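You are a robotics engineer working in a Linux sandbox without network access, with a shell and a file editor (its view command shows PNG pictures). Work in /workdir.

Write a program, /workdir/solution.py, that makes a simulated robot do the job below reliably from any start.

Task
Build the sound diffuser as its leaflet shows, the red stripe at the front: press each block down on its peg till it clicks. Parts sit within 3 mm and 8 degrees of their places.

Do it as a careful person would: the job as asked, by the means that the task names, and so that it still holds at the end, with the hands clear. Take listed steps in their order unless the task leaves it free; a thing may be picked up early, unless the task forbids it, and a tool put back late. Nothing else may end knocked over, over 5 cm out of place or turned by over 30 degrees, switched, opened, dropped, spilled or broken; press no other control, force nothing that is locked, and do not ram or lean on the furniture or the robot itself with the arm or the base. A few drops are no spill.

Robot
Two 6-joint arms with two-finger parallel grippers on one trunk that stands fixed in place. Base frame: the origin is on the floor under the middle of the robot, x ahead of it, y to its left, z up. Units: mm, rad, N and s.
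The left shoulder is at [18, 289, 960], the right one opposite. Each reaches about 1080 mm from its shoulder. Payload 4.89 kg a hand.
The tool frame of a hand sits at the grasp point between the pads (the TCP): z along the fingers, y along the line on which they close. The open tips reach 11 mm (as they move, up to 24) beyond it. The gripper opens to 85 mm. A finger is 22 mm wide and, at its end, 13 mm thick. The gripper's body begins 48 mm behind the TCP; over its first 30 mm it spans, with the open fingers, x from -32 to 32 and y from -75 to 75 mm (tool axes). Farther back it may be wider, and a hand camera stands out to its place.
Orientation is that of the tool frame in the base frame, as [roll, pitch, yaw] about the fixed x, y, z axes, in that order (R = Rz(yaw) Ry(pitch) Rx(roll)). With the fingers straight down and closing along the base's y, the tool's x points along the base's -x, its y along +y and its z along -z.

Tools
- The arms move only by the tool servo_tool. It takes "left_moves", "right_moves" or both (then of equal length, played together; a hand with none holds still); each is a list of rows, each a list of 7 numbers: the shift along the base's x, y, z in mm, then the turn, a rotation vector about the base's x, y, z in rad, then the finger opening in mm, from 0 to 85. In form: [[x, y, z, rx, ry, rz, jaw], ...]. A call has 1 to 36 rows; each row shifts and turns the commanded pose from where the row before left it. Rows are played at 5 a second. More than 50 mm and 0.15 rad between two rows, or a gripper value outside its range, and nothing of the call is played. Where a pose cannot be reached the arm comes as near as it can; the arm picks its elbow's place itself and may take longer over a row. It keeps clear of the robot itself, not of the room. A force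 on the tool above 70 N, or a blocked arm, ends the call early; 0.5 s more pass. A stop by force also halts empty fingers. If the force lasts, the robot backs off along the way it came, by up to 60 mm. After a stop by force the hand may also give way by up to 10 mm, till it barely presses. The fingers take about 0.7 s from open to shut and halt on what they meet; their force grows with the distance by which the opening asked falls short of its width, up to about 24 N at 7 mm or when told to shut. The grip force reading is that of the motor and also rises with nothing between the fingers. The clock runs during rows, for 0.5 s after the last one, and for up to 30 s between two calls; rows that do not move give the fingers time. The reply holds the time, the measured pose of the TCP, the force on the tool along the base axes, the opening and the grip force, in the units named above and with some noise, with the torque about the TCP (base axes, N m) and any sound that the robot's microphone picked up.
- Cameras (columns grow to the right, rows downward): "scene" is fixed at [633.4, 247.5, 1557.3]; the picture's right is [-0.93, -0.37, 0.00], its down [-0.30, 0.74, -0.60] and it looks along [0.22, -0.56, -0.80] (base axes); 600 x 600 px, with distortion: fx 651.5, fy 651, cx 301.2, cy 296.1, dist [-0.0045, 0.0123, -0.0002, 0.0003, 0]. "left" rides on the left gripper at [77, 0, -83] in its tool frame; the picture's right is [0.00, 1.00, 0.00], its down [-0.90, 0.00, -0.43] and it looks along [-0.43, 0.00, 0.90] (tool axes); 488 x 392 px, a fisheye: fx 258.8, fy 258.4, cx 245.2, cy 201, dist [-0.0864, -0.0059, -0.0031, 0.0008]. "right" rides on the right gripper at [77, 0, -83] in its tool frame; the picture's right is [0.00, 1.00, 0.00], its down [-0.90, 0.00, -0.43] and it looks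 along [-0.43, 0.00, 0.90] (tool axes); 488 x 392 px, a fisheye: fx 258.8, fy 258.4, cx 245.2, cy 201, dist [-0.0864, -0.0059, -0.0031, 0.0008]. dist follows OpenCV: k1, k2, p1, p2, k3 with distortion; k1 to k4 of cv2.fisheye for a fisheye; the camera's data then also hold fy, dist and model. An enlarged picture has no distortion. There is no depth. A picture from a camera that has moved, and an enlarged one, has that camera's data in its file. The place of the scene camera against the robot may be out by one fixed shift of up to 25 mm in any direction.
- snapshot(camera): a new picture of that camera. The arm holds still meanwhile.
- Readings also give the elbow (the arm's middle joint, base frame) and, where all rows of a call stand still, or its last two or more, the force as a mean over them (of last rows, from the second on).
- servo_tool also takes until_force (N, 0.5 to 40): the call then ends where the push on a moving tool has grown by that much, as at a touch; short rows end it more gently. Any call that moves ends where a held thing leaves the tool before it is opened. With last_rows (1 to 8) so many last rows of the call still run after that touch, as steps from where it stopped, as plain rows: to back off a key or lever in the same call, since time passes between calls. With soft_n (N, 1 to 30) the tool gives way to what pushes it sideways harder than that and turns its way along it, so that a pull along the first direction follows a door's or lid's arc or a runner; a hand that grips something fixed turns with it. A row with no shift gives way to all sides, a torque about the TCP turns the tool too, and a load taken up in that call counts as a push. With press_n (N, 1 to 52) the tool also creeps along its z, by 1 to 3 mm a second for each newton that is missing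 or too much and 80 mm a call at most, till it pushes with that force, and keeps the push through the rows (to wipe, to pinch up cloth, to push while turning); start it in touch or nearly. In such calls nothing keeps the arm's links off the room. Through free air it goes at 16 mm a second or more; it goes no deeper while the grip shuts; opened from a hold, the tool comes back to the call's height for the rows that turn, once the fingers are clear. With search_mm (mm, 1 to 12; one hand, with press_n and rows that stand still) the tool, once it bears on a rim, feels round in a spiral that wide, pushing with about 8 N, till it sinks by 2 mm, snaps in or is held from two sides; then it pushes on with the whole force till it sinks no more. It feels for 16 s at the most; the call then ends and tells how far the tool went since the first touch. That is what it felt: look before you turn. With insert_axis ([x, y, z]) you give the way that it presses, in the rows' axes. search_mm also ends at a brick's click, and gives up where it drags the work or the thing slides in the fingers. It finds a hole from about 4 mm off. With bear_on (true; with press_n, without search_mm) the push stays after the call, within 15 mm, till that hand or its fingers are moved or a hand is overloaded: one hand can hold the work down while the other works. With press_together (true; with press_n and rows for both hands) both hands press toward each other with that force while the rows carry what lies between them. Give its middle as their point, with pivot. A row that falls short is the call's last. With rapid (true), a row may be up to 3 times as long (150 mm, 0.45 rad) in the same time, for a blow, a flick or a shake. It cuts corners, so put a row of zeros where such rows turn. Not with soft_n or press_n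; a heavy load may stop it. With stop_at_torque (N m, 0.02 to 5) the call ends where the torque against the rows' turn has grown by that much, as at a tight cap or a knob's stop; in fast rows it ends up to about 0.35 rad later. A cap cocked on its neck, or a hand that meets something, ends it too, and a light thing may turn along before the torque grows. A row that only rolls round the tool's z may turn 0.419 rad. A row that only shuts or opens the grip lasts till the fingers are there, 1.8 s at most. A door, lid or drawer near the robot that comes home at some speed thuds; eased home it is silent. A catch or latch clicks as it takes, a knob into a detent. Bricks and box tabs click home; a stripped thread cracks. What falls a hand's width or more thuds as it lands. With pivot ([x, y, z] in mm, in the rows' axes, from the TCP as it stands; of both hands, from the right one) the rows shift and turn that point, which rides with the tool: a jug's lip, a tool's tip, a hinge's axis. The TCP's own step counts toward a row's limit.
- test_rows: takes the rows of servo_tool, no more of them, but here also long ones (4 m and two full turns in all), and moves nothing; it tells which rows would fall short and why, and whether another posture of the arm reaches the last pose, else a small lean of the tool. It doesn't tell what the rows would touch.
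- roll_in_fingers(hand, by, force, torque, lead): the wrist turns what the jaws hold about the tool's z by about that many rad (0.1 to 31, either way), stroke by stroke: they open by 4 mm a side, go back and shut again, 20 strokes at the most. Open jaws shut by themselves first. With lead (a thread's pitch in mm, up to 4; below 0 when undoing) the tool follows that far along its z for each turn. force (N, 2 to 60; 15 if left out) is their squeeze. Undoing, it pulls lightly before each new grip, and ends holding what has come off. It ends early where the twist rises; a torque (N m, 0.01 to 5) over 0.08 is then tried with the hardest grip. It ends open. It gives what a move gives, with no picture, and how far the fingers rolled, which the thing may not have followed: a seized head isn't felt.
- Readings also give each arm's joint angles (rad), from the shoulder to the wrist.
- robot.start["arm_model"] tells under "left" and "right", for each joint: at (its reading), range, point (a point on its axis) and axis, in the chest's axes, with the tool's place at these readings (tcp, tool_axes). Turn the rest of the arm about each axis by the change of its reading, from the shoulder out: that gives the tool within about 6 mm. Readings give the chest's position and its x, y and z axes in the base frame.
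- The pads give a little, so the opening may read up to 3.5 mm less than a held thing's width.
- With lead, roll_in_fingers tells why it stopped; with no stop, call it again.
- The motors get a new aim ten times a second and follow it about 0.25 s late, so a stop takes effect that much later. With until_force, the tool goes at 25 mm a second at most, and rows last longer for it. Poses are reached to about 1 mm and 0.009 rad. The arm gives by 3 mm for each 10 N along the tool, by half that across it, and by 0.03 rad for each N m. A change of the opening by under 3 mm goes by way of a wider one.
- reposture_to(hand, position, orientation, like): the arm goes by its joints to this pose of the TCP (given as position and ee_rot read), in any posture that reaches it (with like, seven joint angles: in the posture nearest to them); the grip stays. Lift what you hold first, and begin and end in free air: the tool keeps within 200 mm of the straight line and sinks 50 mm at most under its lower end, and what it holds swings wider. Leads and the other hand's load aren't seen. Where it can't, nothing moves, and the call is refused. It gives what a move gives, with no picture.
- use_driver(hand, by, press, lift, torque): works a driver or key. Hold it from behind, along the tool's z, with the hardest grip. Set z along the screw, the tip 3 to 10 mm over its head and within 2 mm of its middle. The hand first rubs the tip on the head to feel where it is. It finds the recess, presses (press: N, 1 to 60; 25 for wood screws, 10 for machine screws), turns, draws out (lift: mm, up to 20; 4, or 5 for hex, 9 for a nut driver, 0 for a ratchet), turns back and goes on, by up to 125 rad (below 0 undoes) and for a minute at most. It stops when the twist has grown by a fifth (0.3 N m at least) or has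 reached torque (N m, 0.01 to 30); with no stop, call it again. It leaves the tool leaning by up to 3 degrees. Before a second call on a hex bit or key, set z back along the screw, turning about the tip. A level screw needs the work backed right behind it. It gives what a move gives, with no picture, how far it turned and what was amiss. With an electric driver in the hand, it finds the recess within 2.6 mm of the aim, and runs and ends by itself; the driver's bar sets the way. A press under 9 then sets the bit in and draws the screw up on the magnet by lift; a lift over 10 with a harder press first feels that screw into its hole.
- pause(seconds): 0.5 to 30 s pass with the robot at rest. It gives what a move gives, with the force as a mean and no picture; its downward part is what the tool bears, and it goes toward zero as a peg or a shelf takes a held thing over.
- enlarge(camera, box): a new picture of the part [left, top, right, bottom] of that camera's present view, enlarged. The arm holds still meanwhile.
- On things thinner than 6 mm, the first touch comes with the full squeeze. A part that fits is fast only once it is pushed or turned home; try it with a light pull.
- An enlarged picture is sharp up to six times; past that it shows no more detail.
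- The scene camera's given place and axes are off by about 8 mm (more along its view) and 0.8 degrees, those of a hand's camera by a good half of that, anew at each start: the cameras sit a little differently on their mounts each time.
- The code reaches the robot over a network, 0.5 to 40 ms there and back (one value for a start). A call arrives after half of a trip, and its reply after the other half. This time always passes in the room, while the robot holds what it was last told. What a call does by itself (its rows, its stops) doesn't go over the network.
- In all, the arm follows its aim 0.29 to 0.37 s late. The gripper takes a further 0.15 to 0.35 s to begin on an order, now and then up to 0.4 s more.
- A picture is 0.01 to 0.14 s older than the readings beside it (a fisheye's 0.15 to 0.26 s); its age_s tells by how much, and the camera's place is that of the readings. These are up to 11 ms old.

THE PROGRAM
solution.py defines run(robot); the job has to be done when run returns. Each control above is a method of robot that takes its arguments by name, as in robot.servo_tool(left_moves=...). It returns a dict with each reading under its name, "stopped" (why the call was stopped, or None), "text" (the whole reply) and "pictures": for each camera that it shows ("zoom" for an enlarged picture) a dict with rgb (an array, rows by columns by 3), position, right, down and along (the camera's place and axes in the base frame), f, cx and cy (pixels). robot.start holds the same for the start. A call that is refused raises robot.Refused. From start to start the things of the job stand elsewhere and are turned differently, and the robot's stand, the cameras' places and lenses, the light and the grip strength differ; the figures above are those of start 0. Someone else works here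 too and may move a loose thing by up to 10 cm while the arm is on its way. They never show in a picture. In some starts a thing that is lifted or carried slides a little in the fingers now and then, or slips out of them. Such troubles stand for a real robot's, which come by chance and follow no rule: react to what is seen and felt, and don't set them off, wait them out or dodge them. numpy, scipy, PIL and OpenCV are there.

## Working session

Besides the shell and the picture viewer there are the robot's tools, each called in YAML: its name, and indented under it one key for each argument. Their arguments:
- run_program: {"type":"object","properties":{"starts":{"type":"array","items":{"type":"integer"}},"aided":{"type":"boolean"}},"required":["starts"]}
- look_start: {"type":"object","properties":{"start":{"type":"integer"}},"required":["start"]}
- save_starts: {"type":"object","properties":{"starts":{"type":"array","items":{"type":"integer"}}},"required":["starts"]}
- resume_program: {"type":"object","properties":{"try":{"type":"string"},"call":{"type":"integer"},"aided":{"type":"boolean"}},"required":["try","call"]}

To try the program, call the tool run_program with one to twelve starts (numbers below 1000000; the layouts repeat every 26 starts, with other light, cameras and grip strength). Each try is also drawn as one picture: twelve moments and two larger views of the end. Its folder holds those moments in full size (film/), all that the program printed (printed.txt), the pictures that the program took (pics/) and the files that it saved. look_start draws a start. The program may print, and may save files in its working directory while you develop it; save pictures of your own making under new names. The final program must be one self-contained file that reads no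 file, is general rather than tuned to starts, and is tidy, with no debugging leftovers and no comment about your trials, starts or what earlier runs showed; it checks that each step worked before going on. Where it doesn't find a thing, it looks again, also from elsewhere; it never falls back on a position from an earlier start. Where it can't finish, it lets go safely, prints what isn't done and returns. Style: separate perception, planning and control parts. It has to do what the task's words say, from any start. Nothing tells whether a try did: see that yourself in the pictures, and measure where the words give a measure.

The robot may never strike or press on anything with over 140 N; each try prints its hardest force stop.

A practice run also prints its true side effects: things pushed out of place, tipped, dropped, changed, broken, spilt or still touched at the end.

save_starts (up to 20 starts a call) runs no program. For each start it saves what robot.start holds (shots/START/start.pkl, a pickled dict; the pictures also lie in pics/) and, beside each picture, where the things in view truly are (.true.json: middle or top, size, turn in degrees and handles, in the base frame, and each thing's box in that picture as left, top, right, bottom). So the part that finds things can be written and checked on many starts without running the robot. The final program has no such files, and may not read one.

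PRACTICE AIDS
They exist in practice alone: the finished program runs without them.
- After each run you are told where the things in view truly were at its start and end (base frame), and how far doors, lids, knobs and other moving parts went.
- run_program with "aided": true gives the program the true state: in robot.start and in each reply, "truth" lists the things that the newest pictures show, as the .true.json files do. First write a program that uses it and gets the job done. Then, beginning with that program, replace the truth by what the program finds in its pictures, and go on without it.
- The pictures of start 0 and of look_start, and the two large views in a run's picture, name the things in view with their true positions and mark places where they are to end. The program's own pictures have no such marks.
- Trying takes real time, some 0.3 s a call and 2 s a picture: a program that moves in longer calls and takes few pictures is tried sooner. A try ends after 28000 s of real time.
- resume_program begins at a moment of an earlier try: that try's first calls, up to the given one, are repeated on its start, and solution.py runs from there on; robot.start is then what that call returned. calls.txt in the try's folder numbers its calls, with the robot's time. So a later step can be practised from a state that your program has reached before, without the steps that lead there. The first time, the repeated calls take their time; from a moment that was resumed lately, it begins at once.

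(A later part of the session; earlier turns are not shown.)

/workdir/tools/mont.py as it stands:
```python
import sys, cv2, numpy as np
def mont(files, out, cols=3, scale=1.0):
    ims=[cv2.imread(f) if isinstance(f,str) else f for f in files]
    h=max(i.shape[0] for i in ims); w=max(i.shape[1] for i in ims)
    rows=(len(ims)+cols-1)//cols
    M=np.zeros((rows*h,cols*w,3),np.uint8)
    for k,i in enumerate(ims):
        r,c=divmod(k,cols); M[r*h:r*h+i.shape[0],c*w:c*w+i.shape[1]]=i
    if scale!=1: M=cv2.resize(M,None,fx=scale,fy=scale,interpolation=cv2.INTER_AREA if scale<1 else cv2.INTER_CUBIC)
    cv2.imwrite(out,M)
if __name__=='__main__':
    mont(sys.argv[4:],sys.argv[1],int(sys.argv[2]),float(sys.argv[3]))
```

View /workdir/view/m2.png

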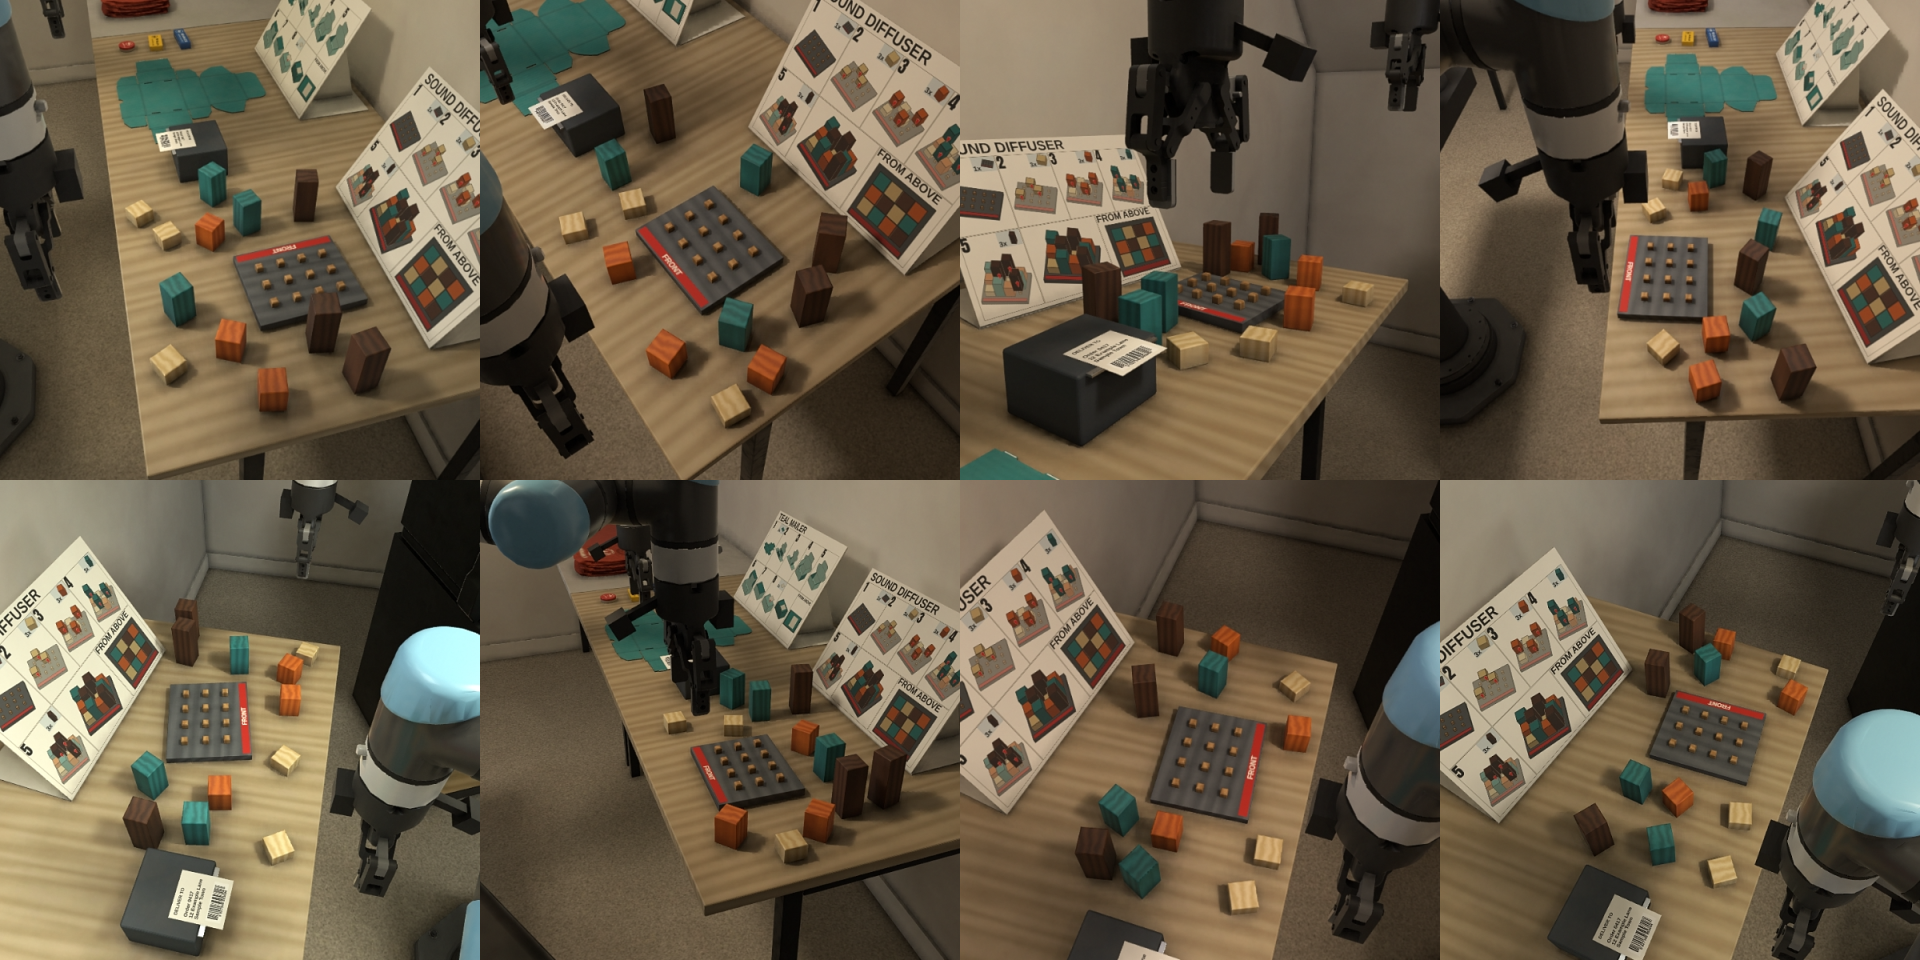

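View /workdir/view/m3.png

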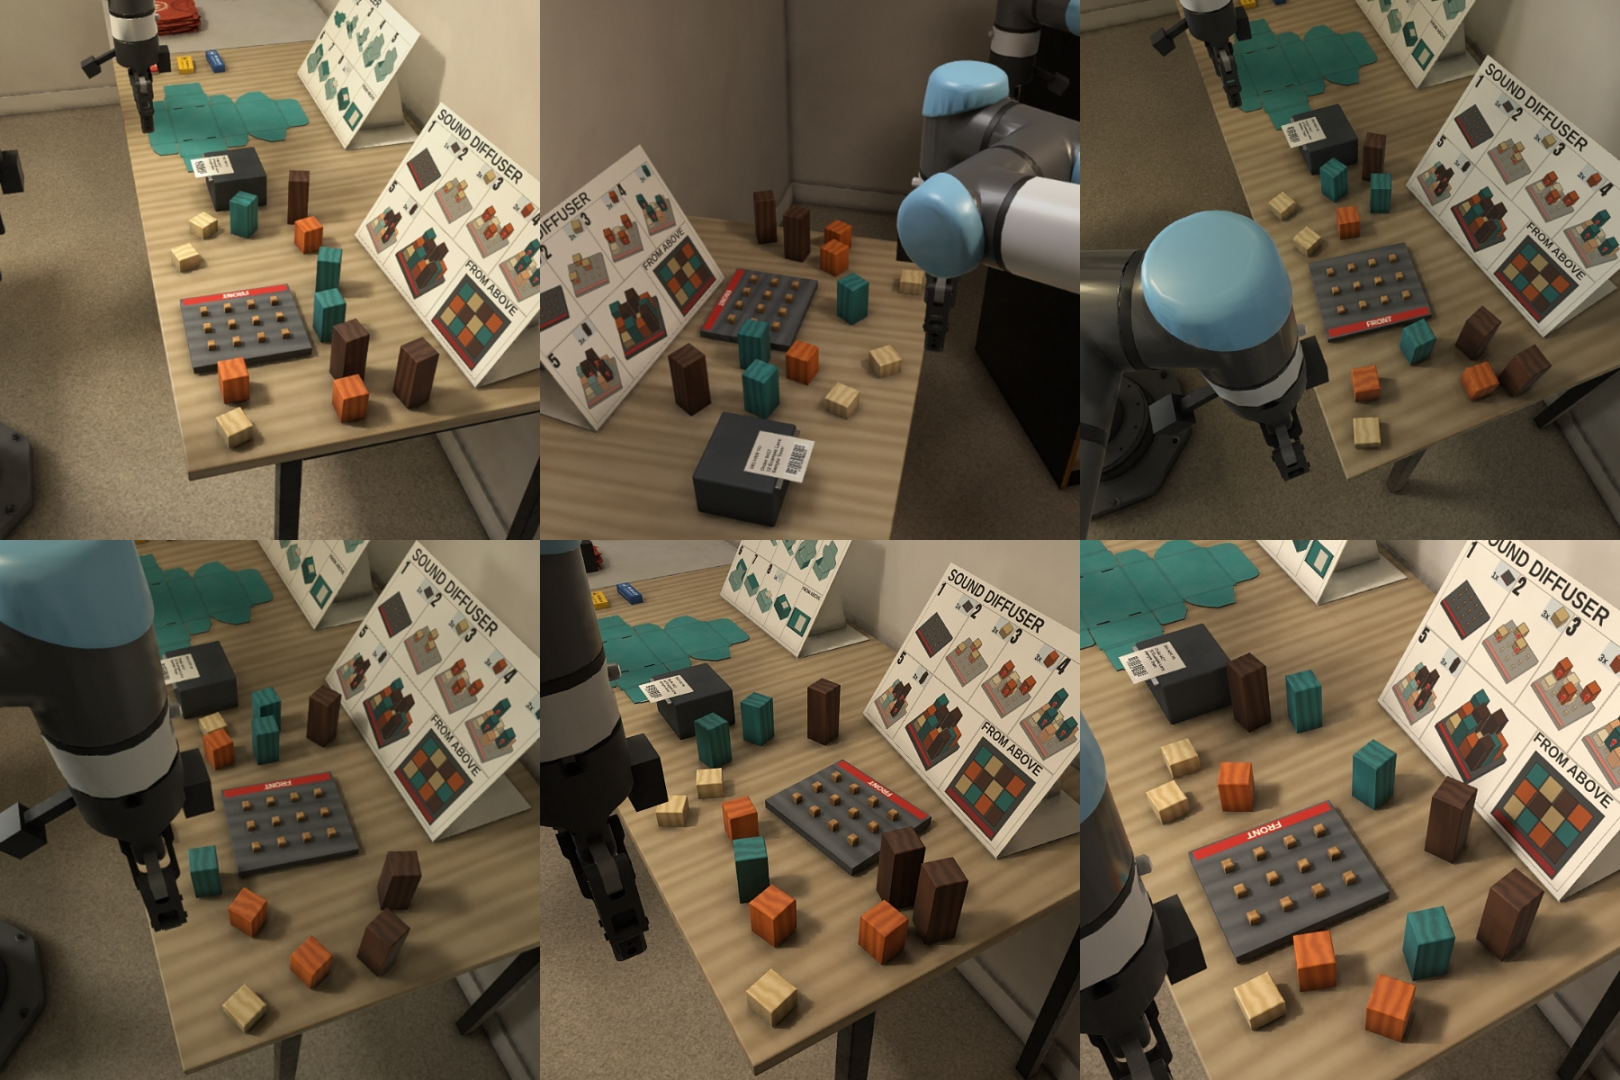

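```bash
cd /workdir; cat > solution.py <<'EOF'
import numpy as np
def run(robot):
    r = robot.enlarge(camera="scene", box=[280, 0, 600, 320])
    print(r.keys(), r["text"])
    print({k: v for k, v in r["pictures"]["zoom"].items() if k != "rgb"}, r["pictures"]["zoom"]["rgb"].shape)
    robot.enlarge(camera="scene", box=[330, 20, 450, 140])
    robot.enlarge(camera="scene", box=[420, 90, 560, 230])
    robot.enlarge(camera="scene", box=[380, 180, 510, 310])
    robot.enlarge(camera="scene", box=[295, 130, 435, 270])
    robot.enlarge(camera="scene", box=[165, 270, 375, 480])
    robot.enlarge(camera="scene", box=[200, 300, 300, 400])
    robot.enlarge(camera="scene", box=[360, 280, 520, 440])
    p = np.array(robot.start["right_position"])
    d = np.array([700, -362, 950]) - p
    n = int(np.ceil(np.linalg.norm(d) / 45))
    r = robot.servo_tool(right_moves=[[*(d / n), 0, 0, 0, 85]] * n)
    print(r.keys(), r["text"], r["pictures"].keys())
    r = robot.snapshot(camera="right")
    print(r.keys(), r["text"])
    r = robot.enlarge(camera="right", box=[150, 100, 340, 290])
    print({k: v for k, v in r["pictures"]["zoom"].items() if k != "rgb"}, r["pictures"]["zoom"]["rgb"].shape)
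    r = robot.enlarge(camera="right", box=[50, 0, 440, 390])
    print({k: v for k, v in r["pictures"]["zoom"].items() if k != "rgb"}, r["pictures"]["zoom"]["rgb"].shape)
    print([m for m in dir(robot) if not m.startswith('_')])
EOF
```

```text
(no output)
```

run_program:
  starts: [2]
  aided: true

```text
start 2: the program ran to its end; ended at 2 s after 12 calls; force stops 0; side effects: none; picture: runs/005_start2/film.png
truly, at the start (base frame, mm): grey diffuser board middle [736.0, -362.0, 756.0], turned -11.0 degrees; cream diffuser block middle [709.0, -195.0, 755.0], turned 17.0 degrees; cream diffuser block middle [638.0, -566.0, 755.0], turned -93.0 degrees; cream diffuser block middle [686.0, -88.0, 755.0], turned -112.0 degrees; orange diffuser block middle [703.0, -510.0, 767.0], turned -94.0 degrees; orange diffuser block middle [822.0, -199.0, 767.0], turned -52.0 degrees; orange diffuser block middle [765.0, -545.0, 767.0], turned 89.0 degrees; teal diffuser block middle [754.0, -124.0, 780.0], turned -95.0 degrees; teal diffuser block middle [891.0, -443.0, 780.0], turned 166.0 degrees; teal diffuser block middle [900.0, -182.0, 780.0], turned -108.0 degrees; brown diffuser block middle [857.0, -584.0, 792.0], turned -101.0 degrees; brown diffuser block middle [846.0, -77.0, 792.0], turned -100.0 degrees; brown diffuser block middle [881.0, -514.0, 792.0], turned -101.0 degrees; address label middle [742.0, 25.0, 815.0], turned -90.0 degrees; label feeder middle [786.0, 25.0, 777.0], turned -90.0 degrees; teal mailer right inner wall middle [753.0, 161.0, 741.0], turned to 0.0 degrees (shut 90.0, open 0.0)
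truly, at the end (base frame, mm): grey diffuser board middle [736.0, -362.0, 756.0], turned -11.0 degrees; cream diffuser block middle [709.0, -195.0, 755.0], turned 17.0 degrees; cream diffuser block middle [638.0, -566.0, 755.0], turned -93.0 degrees; cream diffuser block middle [686.0, -88.0, 755.0], turned -112.0 degrees; orange diffuser block middle [703.0, -510.0, 767.0], turned -94.0 degrees; orange diffuser block middle [822.0, -199.0, 767.0], turned -52.0 degrees; orange diffuser block middle [765.0, -545.0, 767.0], turned 89.0 degrees; teal diffuser block middle [754.0, -124.0, 780.0], turned -95.0 degrees; teal diffuser block middle [891.0, -443.0, 780.0], turned 166.0 degrees; teal diffuser block middle [900.0, -182.0, 780.0], turned -108.0 degrees; brown diffuser block middle [857.0, -584.0, 792.0], turned -101.0 degrees; brown diffuser block middle [846.0, -77.0, 792.0], turned -100.0 degrees; brown diffuser block middle [881.0, -514.0, 792.0], turned -101.0 degrees; address label middle [742.0, 25.0, 815.0], turned -90.0 degrees; label feeder middle [786.0, 25.0, 777.0], turned -90.0 degrees; teal mailer right inner wall middle [753.0, 161.0, 741.0], turned to 0.0 degrees (shut 90.0, open 0.0)
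truly, parts that move: teal mailer right inner wall turns from 90 (shut) to 0 (open) degrees: 0 at the start, 0 to 0 on the way, 0 at the end
dict_keys(['stopped', 'text', '1.87 times; it has an f, cx and cy of its own', 'truth', 'pictures']) 1.87 times; it has an f, cx and cy of its own
{'position': array([ 317. , -821.5, 1399.9]), 'right': array([ 0.7187, -0.6953,  0.    ]), 'down': array([-0.4486, -0.4637, -0.764 ]), 'along': array([ 0.5312,  0.5491, -0.6452]), 'f': 1340.3, 'cx': 39.9, 'cy': 555.0, 'age_s': 0.065} (600, 600, 3)
dict_keys(['stopped', 'text', 'time_s', 'left_position', 'left_ee_rot', 'left_force', 'left_ft_torque', 'left_opening', 'left_grasp_force', 'left_joint angles', 'left_elbow', 'right_position', 'right_ee_rot', 'right_force', 'right_ft_torque', 'right_opening', 'right_grasp_force', 'right_joint angles', 'right_elbow', "right joints allow a turn about the tool's z of", 'chest position', 'chest axes', 'truth', 'pictures']) time_s: 2.3
left_position: [560.2, 9.3, 1012.0]
left_ee_rot: [-3.141, 0.0, -3.141]
left_force: [0.6, 0.1, 0.7]
left_ft_torque: [-0.02, 0.03, -0.02]
left_opening: 84.9
left_grasp_force: 0.0
left_joint angles: [0.478, 0.374, 0.0, 1.461, 1.834, 1.571, 0.478]
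left_elbow: [193.7, 341.5, 1355.6]
right_position: [700.4, -361.3, 949.2]
right_ee_rot: [-3.14, -0.004, 3.142]
right_force: [-0.1, -0.1, 0.3]
right_ft_torque: [-0.03, 0.0, 0.01]
right_opening: 85.1
right_grasp_force: 0.1
right_joint angles: [-0.119, 0.414, 0.0, 1.571, 1.981, 1.573, -0.119]
right_elbow: [229.5, -432.9, 1350.8]
right joints allow a turn about the tool's z of: [3.142, -2.793]
chest position: [-0.0, 0.2, 960.0]
chest axes: [[1.0, 0.0001, 0.0], [-0.0001, 1.0, -0.0001], [0.0, 0.0001, 1.0]] dict_keys([])
dict_keys(['stopped', 'text', 'taken', 'truth', 'pictures']) taken
{'position': array([ 624.8, -361. , 1033.1]), 'right': array([-9.e-04,  1.e+00, -4.e-04]), 'down': array([9.035e-01, 9.000e-04, 4.286e-01]), 'along': array([ 0.4286,  0.    , -0.9035]), 'f': 579.9, 'cx': 244.3, 'cy': 261.4, 'age_s': 0.177} (488, 488, 3)
{'position': array([ 624.8, -361. , 1033. ]), 'right': array([-9.e-04,  1.e+00, -3.e-04]), 'down': array([9.033e-01, 8.000e-04, 4.290e-01]), 'along': array([ 4.290e-01,  1.000e-04, -9.033e-01]), 'f': 113.8, 'cx': 243.8, 'cy': 243.8, 'age_s': 0.174} (488, 488, 3)
['Refused', 'start']
```

```bash
cd /workdir; ls runs/005_start2 runs/005_start2/pics; cat runs/005_start2/calls.txt; cd runs/005_start2/pics; python3 /workdir/tools/mont.py /workdir/view/a.png 3 1 $(ls *zoom*.png | head -6);  python3 /workdir/tools/mont.py /workdir/view/b.png 3 1 $(ls *.png | tail -5)
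```

```text
runs/005_start2:
calls.txt
film
film.png
pics
printed.txt
solution.py

runs/005_start2/pics:
000_left.json
000_left.png
000_right.json
000_right.png
000_scene.json
000_scene.png
001_zoom.json
001_zoom.png
002_zoom.json
002_zoom.png
003_zoom.json
003_zoom.png
004_zoom.json
004_zoom.png
005_zoom.json
005_zoom.png
006_zoom.json
006_zoom.png
007_zoom.json
007_zoom.png
008_zoom.json
008_zoom.png
010_right.json
010_right.png
011_zoom.json
011_zoom.png
012_zoom.json
012_zoom.png
1 0.1 s enlarge
2 0.1 s enlarge
3 0.1 s enlarge
4 0.1 s enlarge
5 0.2 s enlarge
6 0.2 s enlarge
7 0.2 s enlarge
8 0.3 s enlarge
9 2.3 s servo_tool
10 2.3 s snapshot
11 2.4 s enlarge
12 2.4 s enlarge
```

View /workdir/view/a.png

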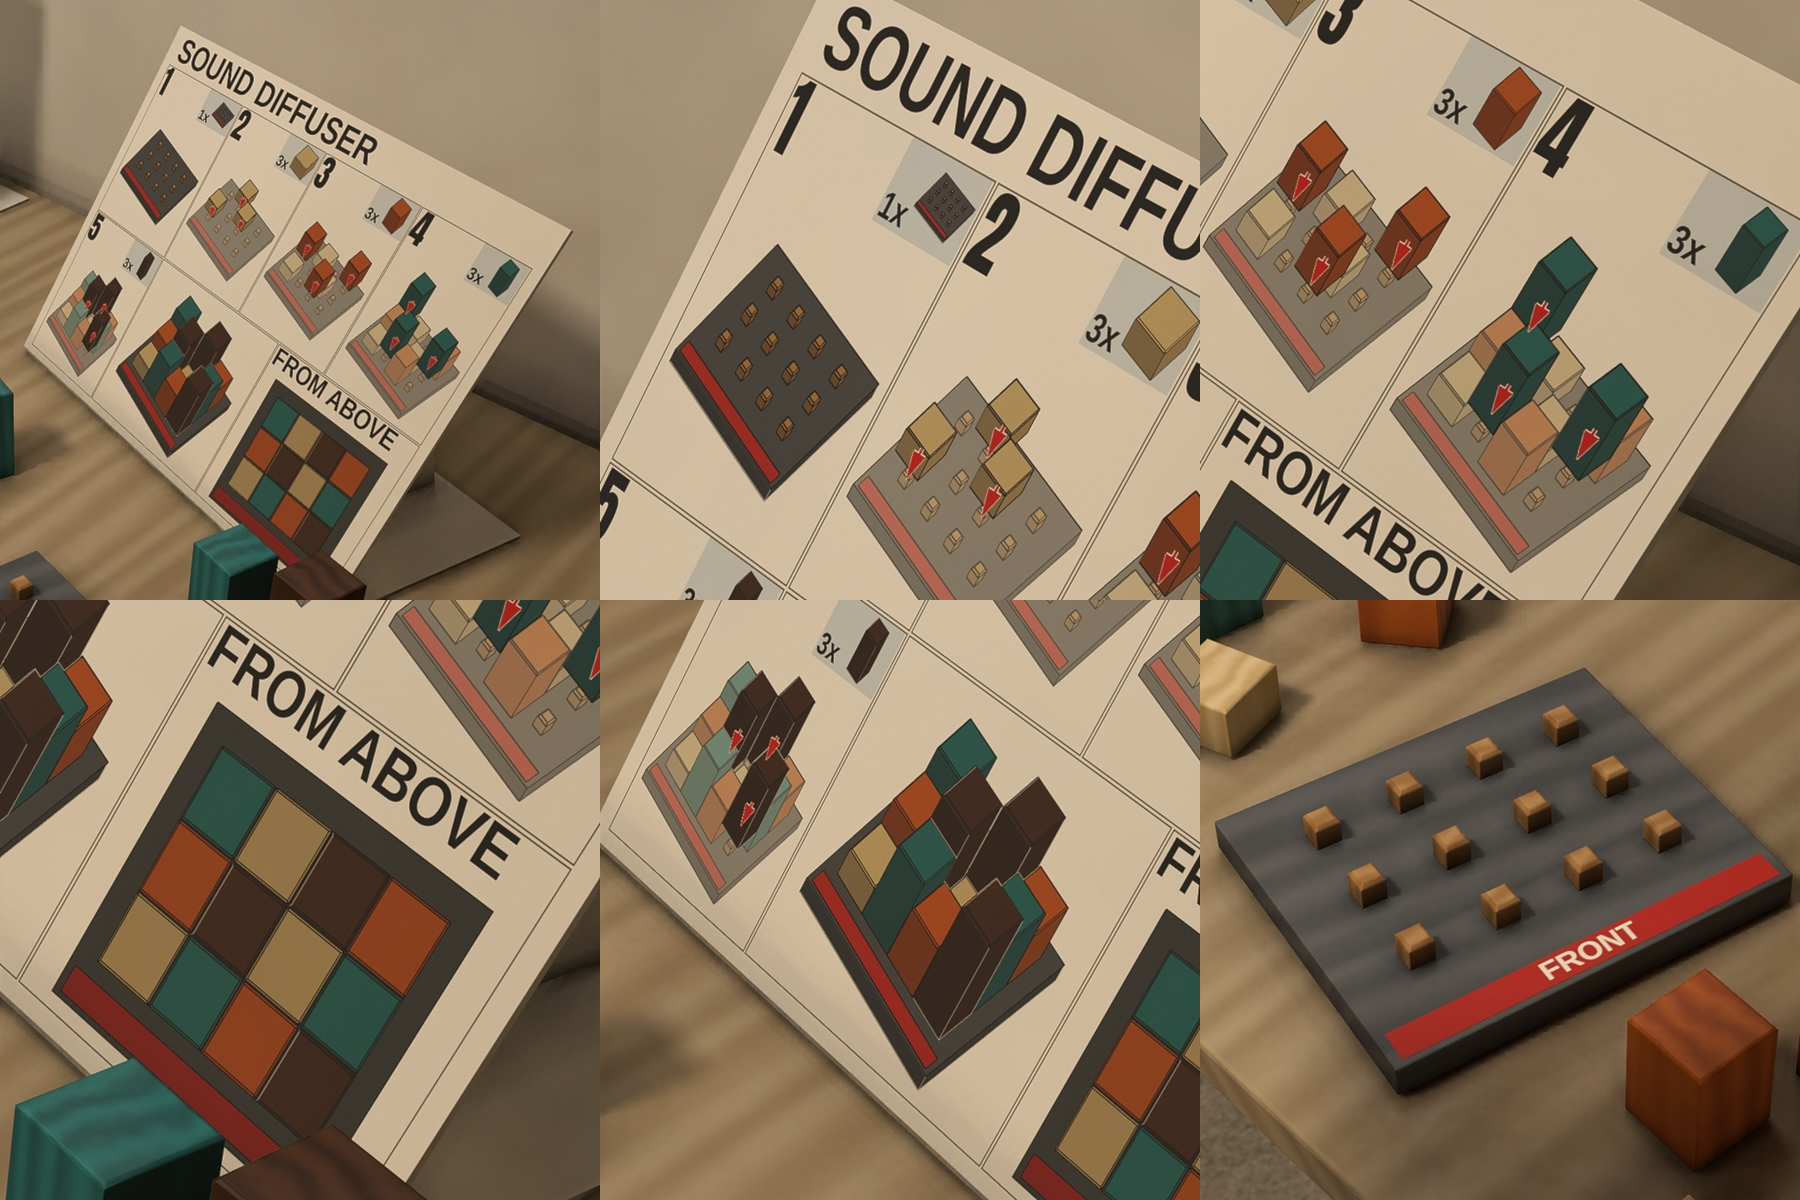

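View /workdir/view/b.png

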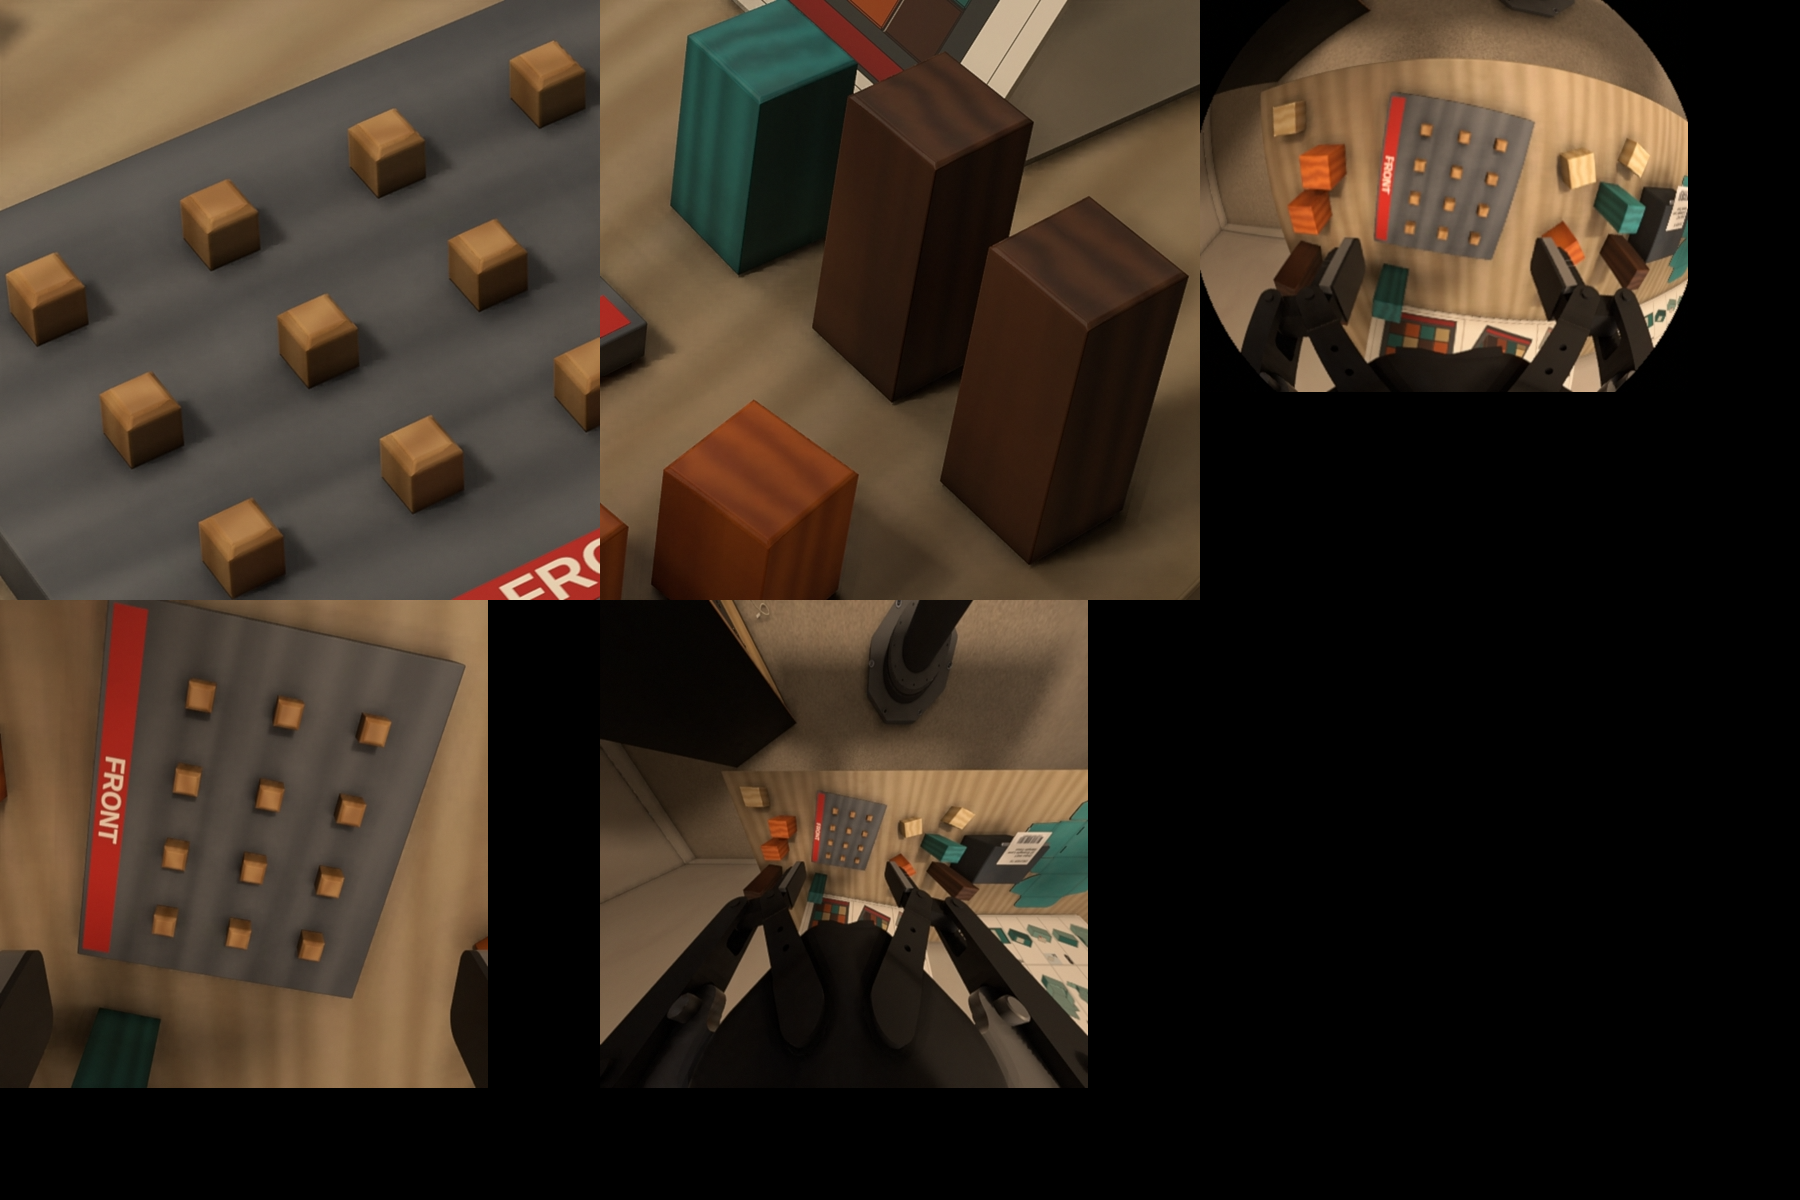

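View /workdir/runs/005_start2/film.png

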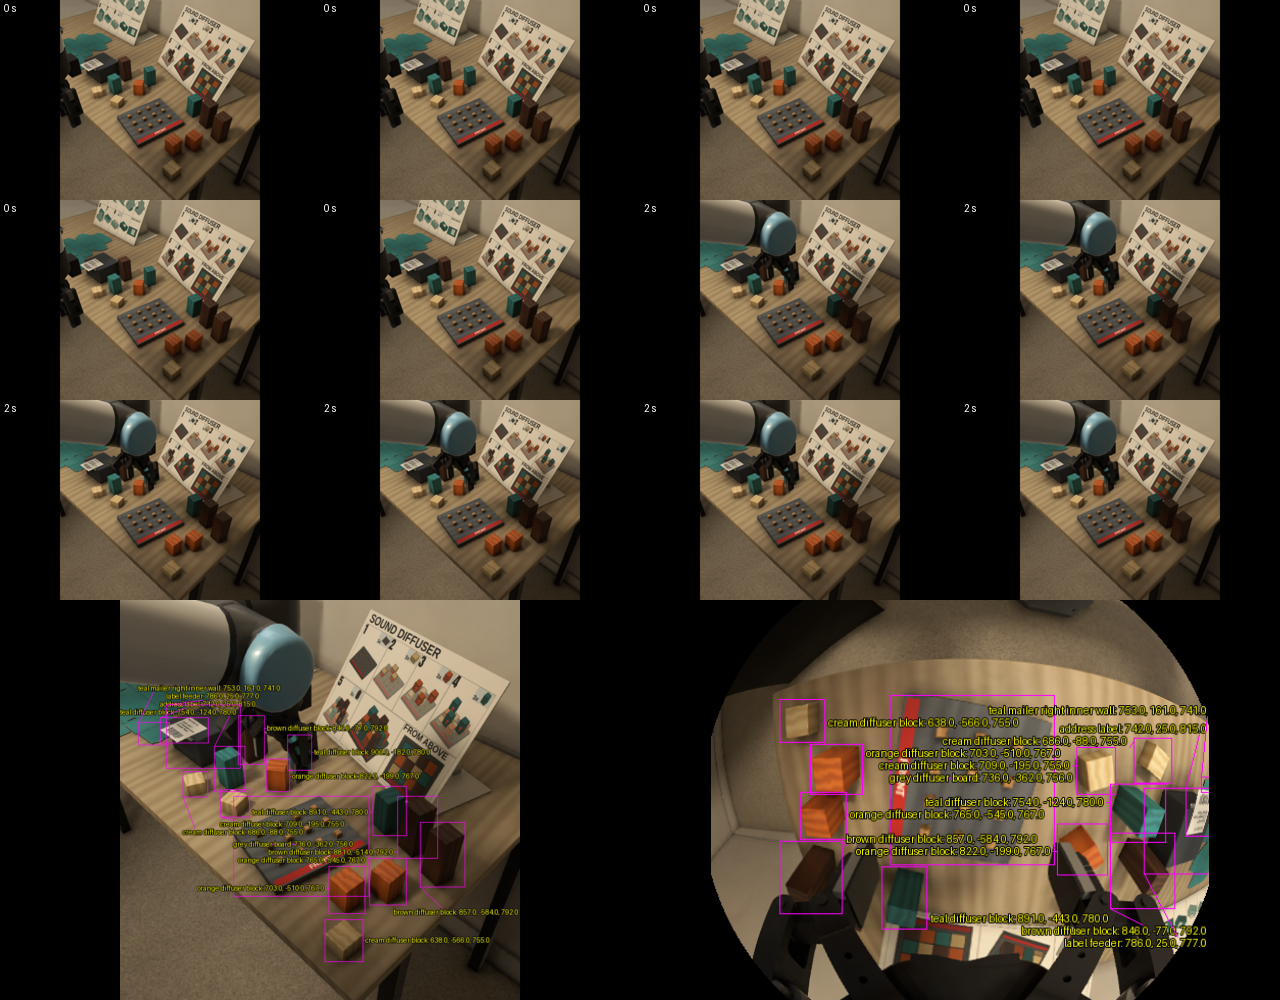

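```bash
cd /workdir; ls runs/005_start2/film; cat runs/005_start2/pics/011_zoom.json; python3 - <<'EOF'
import json,pickle,numpy as np
for s in range(26):
    st=pickle.load(open(f'shots/{s}/start.pkl','rb'))
    p=st['pictures']['right']
    from scipy.spatial.transform import Rotation as Ro
    R=Ro.from_euler('xyz',st['right_ee_rot']).as_matrix()
    print(s,st['left_position'],st['right_position'],st['right_ee_rot'],(R.T@(p['position']-st['right_position'])).round(1),(R.T@p['along']).round(3),p['f'],p['cx'],p['cy'],p['dist'],p['rgb'].shape)
EOF
```

```text
00_0s.png
01_0s.png
02_0s.png
03_0s.png
04_0s.png
05_0s.png
06_2s.png
07_2s.png
08_2s.png
09_2s.png
10_2s.png
11_2s.png
{"position": [624.8, -361.0, 1033.1], "right": [-0.0009, 1.0, -0.0004], "down": [0.9035, 0.0009, 0.4286], "along": [0.4286, 0.0, -0.9035], "f": 579.9, "cx": 244.3, "cy": 261.4, "age_s": 0.177}0 [592.4, 109.6, 1037.5] [515.2, -375.7, 1035.2] [3.142, 0.0, -3.141] [ 77.5   1.2 -84.3] [-0.43   0.     0.903] 258.8 245.2 201.0 [-0.0864 -0.0059 -0.0031  0.0008] (392, 488, 3)
1 [559.6, 28.2, 1063.6] [471.7, -469.6, 1013.8] [3.141, 0.0, 3.141] [ 77.1   1.2 -84.6] [-0.43   0.     0.903] 258.8 245.2 201.0 [-0.0864 -0.0059 -0.0031  0.0008] (392, 488, 3)
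2 [560.3, 9.2, 1011.9] [443.0, -410.7, 1022.3] [-3.141, 0.0, 3.142] [ 75.9   0.4 -83.8] [-0.431  0.001  0.902] 258.8 245.2 201.0 [-0.0864 -0.0059 -0.0031  0.0008] (392, 488, 3)
3 [560.4, -9.4, 1059.0] [521.5, -500.9, 993.8] [3.141, 0.0, -3.141] [ 75.5   0.1 -84. ] [-0.429 -0.001  0.903] 258.8 245.2 201.0 [-0.0864 -0.0059 -0.0031  0.0008] (392, 488, 3)
4 [550.5, 105.7, 1034.7] [496.2, -453.7, 995.4] [-3.141, 0.0, -3.141] [ 78.   -0.6 -84.3] [-0.431 -0.001  0.902] 258.8 245.2 201.0 [-0.0864 -0.0059 -0.0031  0.0008] (392, 488, 3)
5 [552.5, 94.7, 1059.6] [537.9, -507.7, 1071.4] [3.141, 0.0, -3.142] [ 78.2  -0.3 -84.3] [-0.431 -0.001  0.903] 258.8 245.2 201.0 [-0.0864 -0.0059 -0.0031  0.0008] (392, 488, 3)
6 [560.6, -6.6, 1021.9] [398.0, -455.3, 1030.1] [3.142, 0.0, 3.141] [ 76.6   1.3 -84.4] [-0.431  0.     0.902] 258.8 245.2 201.0 [-0.0864 -0.0059 -0.0031  0.0008] (392, 488, 3)
7 [559.3, 36.6, 1038.6] [498.5, -444.4, 989.2] [-3.141, 0.0, 3.142] [ 75.9   0.7 -84. ] [-0.429 -0.002  0.903] 258.8 245.2 201.0 [-0.0864 -0.0059 -0.0031  0.0008] (392, 488, 3)
8 [609.5, -14.6, 1013.1] [432.7, -427.5, 1090.8] [-3.141, 0.0, 3.141] [ 77.3  -0.9 -83.9] [-0.429  0.     0.903] 258.8 245.2 201.0 [-0.0864 -0.0059 -0.0031  0.0008] (392, 488, 3)
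9 [560.4, -7.3, 1062.2] [459.7, -409.6, 1058.1] [3.141, 0.0, -3.141] [ 75.4   0.3 -84.2] [-0.432 -0.001  0.902] 258.8 245.2 201.0 [-0.0864 -0.0059 -0.0031  0.0008] (392, 488, 3)
10 [618.0, 139.2, 1017.8] [541.7, -352.6, 1025.9] [-3.141, 0.0, -3.141] [ 78.1   0.1 -84.2] [-0.43   0.001  0.903] 258.8 245.2 201.0 [-0.0864 -0.0059 -0.0031  0.0008] (392, 488, 3)
11 [548.0, 117.9, 987.4] [570.2, -359.1, 1048.5] [-3.141, 0.0, 3.142] [ 78.3   1.  -83.8] [-0.429  0.     0.903] 258.8 245.2 201.0 [-0.0864 -0.0059 -0.0031  0.0008] (392, 488, 3)
12 [558.8, 46.6, 1084.4] [539.2, -516.9, 1056.2] [-3.142, 0.0, -3.141] [ 77.6  -0.6 -83.9] [-0.43  -0.     0.903] 258.8 245.2 201.0 [-0.0864 -0.0059 -0.0031  0.0008] (392, 488, 3)
13 [645.6, 33.9, 992.1] [511.7, -484.7, 1062.3] [3.141, 0.0, 3.142] [ 76.3   0.8 -83.7] [-0.43  -0.002  0.903] 258.8 245.2 201.0 [-0.0864 -0.0059 -0.0031  0.0008] (392, 488, 3)
14 [646.2, 25.9, 991.1] [590.6, -473.4, 1066.8] [3.141, 0.0, -3.142] [ 77.4  -0.9 -84. ] [-0.43   0.001  0.903] 258.8 245.2 201.0 [-0.0864 -0.0059 -0.0031  0.0008] (392, 488, 3)
15 [645.0, 50.0, 1011.1] [679.4, -432.7, 1083.8] [-3.142, 0.0, -3.141] [ 77.1  -0.7 -83.9] [-0.43  -0.001  0.903] 258.8 245.2 201.0 [-0.0864 -0.0059 -0.0031  0.0008] (392, 488, 3)
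16 [544.9, 130.4, 989.3] [686.5, -425.0, 998.9] [3.141, 0.0, 3.142] [ 77.2   1.5 -84.3] [-0.431 -0.001  0.902] 258.8 245.2 201.0 [-0.0864 -0.0059 -0.0031  0.0008] (392, 488, 3)
17 [646.5, 17.8, 1001.6] [585.2, -540.6, 1077.0] [-3.142, 0.0, 3.14] [ 76.3  -1.  -84.2] [-0.43   0.001  0.903] 258.8 245.2 201.0 [-0.0864 -0.0059 -0.0031  0.0008] (392, 488, 3)
18 [556.1, 70.0, 1088.9] [471.6, -374.9, 1085.4] [-3.142, 0.0, 3.141] [ 75.9  -0.1 -84.1] [-0.431 -0.001  0.903] 258.8 245.2 201.0 [-0.0864 -0.0059 -0.0031  0.0008] (392, 488, 3)
19 [549.6, 110.2, 1056.7] [535.3, -428.2, 1034.7] [-3.142, 0.0, -3.142] [ 75.7  -0.5 -84. ] [-0.431 -0.     0.902] 258.8 245.2 201.0 [-0.0864 -0.0059 -0.0031  0.0008] (392, 488, 3)
20 [615.0, 8.7, 981.9] [394.8, -462.1, 1073.3] [3.141, 0.0, 3.141] [ 77.5   0.8 -83.7] [-0.431  0.001  0.903] 258.8 245.2 201.0 [-0.0864 -0.0059 -0.0031  0.0008] (392, 488, 3)
21 [558.9, -40.5, 1036.8] [505.7, -587.7, 1026.3] [-3.142, 0.0, -3.141] [ 77.7  -0.4 -84.1] [-0.431 -0.001  0.902] 258.8 245.2 201.0 [-0.0864 -0.0059 -0.0031  0.0008] (392, 488, 3)
22 [609.0, 142.7, 997.9] [527.3, -442.9, 1041.8] [-3.142, 0.0, 3.142] [ 77.3   1.6 -84.4] [-0.431 -0.001  0.902] 258.8 245.2 201.0 [-0.0864 -0.0059 -0.0031  0.0008] (392, 488, 3)
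23 [624.2, 98.5, 1011.9] [628.8, -457.1, 1088.1] [-3.141, 0.0, -3.141] [ 76.3   0.6 -83.9] [-0.429 -0.     0.903] 258.8 245.2 201.0 [-0.0864 -0.0059 -0.0031  0.0008] (392, 488, 3)
24 [646.1, 29.9, 985.9] [554.1, -501.0, 1007.4] [3.141, 0.0, -3.141] [ 77.5  -0.8 -84.2] [-0.43  -0.     0.903] 258.8 245.2 201.0 [-0.0864 -0.0059 -0.0031  0.0008] (392, 488, 3)
25 [560.3, -18.1, 1034.7] [549.9, -559.9, 995.4] [-3.141, 0.0, -3.141] [ 77.9   0.9 -84.4] [-0.43  -0.001  0.903] 258.8 245.2 201.0 [-0.0864 -0.0059 -0.0031  0.0008] (392, 488, 3)
```

```bash
cd /workdir; cat > tools/truth.py <<'EOF'
import json,pickle,numpy as np
def truth(s):
    T={}
    for c in ['scene','left','right']:
        for t in json.load(open(f'/workdir/shots/{s}/pics/000_{c}.true.json'))['things']:
            T[(t['name'],tuple(t['centre']))]=t
    return list(T.values())
def start(s): return pickle.load(open(f'/workdir/shots/{s}/start.pkl','rb'))
EOF
python3 - <<'EOF'
import sys; sys.path.insert(0,'tools')
from truth import *
names=set()
for s in range(26):
    T=truth(s); st=start(s)
    names|={t['name'] for t in T}
    b=[t for t in T if 'board' in t['name']][0]
    bl=[t for t in T if 'block' in t['name']]
    base=np.array([60,-420])
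    a=np.radians(b['yaw']); R=np.array([[np.cos(a),-np.sin(a)],[np.sin(a),np.cos(a)]])
    pegs=np.array([b['centre'][:2]+R@np.array([(c-1.5)*42,(r-1)*42+6]) for c in range(4) for r in range(3)])
    d=sorted([(round(np.linalg.norm(np.array(t['centre'][:2])-base)),t['name'][0],t['centre'][:2],t['yaw']) for t in bl])[::-1]
    cr=[t for t in bl if 'cream' in t['name']]
    near=min((round(np.linalg.norm(np.array(c['centre'][:2])-t['centre'][:2])),t['name'][0]) for c in cr for t in bl if t['name'][0] in 'bt')
    print(s,'peg',np.linalg.norm(pegs-base,axis=1).max().round(),d[:2],'cream-tall',near, st['arm_model']['right']['point'][0], {t['tilt'] for t in bl})
print(names)
p=start(14)['pictures']['scene']; print({k:v for k,v in p.items() if k!='rgb'})
EOF
```

```text
0 peg 840.0 [(961, 'b', [934.0, -20.0], -99.0), (931, 't', [931.0, -90.0], -86.0)] cream-tall (68, 't') [60.0, -420.0, 0.0] {0}
1 peg 802.0 [(916, 't', [929.0, -130.0], -7.0), (915, 'b', [974.0, -384.0], -56.0)] cream-tall (87, 't') [60.0, -420.0, 0.0] {0}
2 peg 753.0 [(873, 't', [900.0, -182.0], -108.0), (858, 'b', [846.0, -77.0], -100.0)] cream-tall (77, 't') [60.0, -420.0, 0.0] {0}
3 peg 795.0 [(899, 'b', [870.0, -29.0], -129.0), (862, 'o', [865.0, -111.0], -79.0)] cream-tall (90, 't') [60.0, -420.0, 0.0] {0}
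4 peg 978.0 [(1008, 'b', [1011.0, -87.0], -75.0), (887, 'b', [947.0, -435.0], -89.0)] cream-tall (115, 't') [60.0, -420.0, 0.0] {0}
5 peg 947.0 [(944, 'b', [1002.0, -484.0], -68.0), (942, 'b', [905.0, -3.0], -117.0)] cream-tall (96, 't') [60.0, -420.0, 0.0] {0}
6 peg 825.0 [(963, 'b', [941.0, -30.0], -120.0), (911, 'o', [956.0, -256.0], -90.0)] cream-tall (100, 't') [60.0, -420.0, 0.0] {0}
7 peg 961.0 [(948, 'b', [1003.0, -520.0], -113.0), (948, 'b', [929.0, -41.0], -114.0)] cream-tall (97, 't') [60.0, -420.0, 0.0] {0}
8 peg 800.0 [(880, 'b', [873.0, -83.0], -77.0), (870, 't', [891.0, -163.0], 168.0)] cream-tall (75, 't') [60.0, -420.0, 0.0] {0}
9 peg 784.0 [(926, 'b', [891.0, -11.0], -19.0), (915, 'b', [974.0, -389.0], -111.0)] cream-tall (76, 't') [60.0, -420.0, 0.0] {0}
10 peg 903.0 [(946, 'b', [936.0, -63.0], -80.0), (898, 'b', [955.0, -489.0], -83.0)] cream-tall (84, 't') [60.0, -420.0, 0.0] {0}
11 peg 806.0 [(927, 'b', [853.0, 61.0], -93.0), (918, 'o', [911.0, -76.0], -63.0)] cream-tall (69, 't') [60.0, -420.0, 0.0] {0}
12 peg 897.0 [(928, 'b', [962.0, -202.0], 165.0), (874, 'b', [920.0, -578.0], -84.0)] cream-tall (108, 't') [60.0, -420.0, 0.0] {0}
13 peg 841.0 [(953, 'b', [904.0, 23.0], -102.0), (940, 't', [971.0, -187.0], -71.0)] cream-tall (79, 't') [60.0, -420.0, 0.0] {0}
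14 peg 838.0 [(885, 'b', [891.0, -115.0], -21.0), (852, 'b', [911.0, -460.0], -89.0)] cream-tall (67, 't') [60.0, -420.0, 0.0] {0}
15 peg 780.0 [(998, 'b', [953.0, 25.0], 132.0), (940, 't', [954.0, -130.0], -114.0)] cream-tall (99, 't') [60.0, -420.0, 0.0] {0}
16 peg 853.0 [(945, 'b', [867.0, 72.0], -94.0), (921, 't', [893.0, -28.0], -25.0)] cream-tall (138, 't') [60.0, -420.0, 0.0] {0}
17 peg 773.0 [(957, 'b', [965.0, -110.0], -103.0), (908, 'b', [967.0, -458.0], -76.0)] cream-tall (84, 't') [60.0, -420.0, 0.0] {0}
18 peg 798.0 [(928, 'b', [869.0, 34.0], -78.0), (889, 't', [867.0, -47.0], -110.0)] cream-tall (154, 't') [60.0, -420.0, 0.0] {0}
19 peg 804.0 [(935, 'b', [865.0, 56.0], -33.0), (863, 't', [843.0, -57.0], -93.0)] cream-tall (108, 't') [60.0, -420.0, 0.0] {0}
20 peg 734.0 [(914, 'b', [894.0, -45.0], -108.0), (887, 'b', [940.0, -535.0], 15.0)] cream-tall (81, 't') [60.0, -420.0, 0.0] {0}
21 peg 874.0 [(921, 'b', [924.0, -102.0], -121.0), (907, 'b', [951.0, -587.0], -64.0)] cream-tall (124, 't') [60.0, -420.0, 0.0] {0}
22 peg 793.0 [(940, 'b', [862.0, 70.0], -125.0), (880, 't', [841.0, -14.0], -112.0)] cream-tall (117, 't') [60.0, -420.0, 0.0] {0}
23 peg 875.0 [(975, 'b', [967.0, -61.0], -59.0), (918, 't', [879.0, -5.0], -87.0)] cream-tall (100, 't') [60.0, -420.0, 0.0] {0}
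24 peg 925.0 [(1022, 'b', [1013.0, -52.0], -68.0), (950, 't', [911.0, 3.0], -61.0)] cream-tall (82, 't') [60.0, -420.0, 0.0] {0}
25 peg 779.0 [(921, 't', [913.0, -73.0], -97.0), (901, 'b', [960.0, -371.0], -61.0)] cream-tall (132, 'b') [60.0, -420.0, 0.0] {0}
{'address label', 'teal mailer right inner wall', 'brown diffuser block', 'label feeder', 'teal mailer right front ear', 'cream diffuser block', 'orange diffuser block', 'teal diffuser block', 'grey diffuser board'}
{'position': array([ 418.9,  387.4, 1057.4]), 'right': array([-0.85  , -0.5268,  0.    ]), 'down': array([-0.1258,  0.203 , -0.9711]), 'along': array([ 0.5115, -0.8254, -0.2388]), 'f': 654.7, 'cx': 301.2, 'cy': 296.1, 'fy': 654.3, 'dist': array([-0.0045,  0.0123, -0.0002,  0.0003,  0.    ]), 'model': 'radial', 'age_s': 0.062}
```

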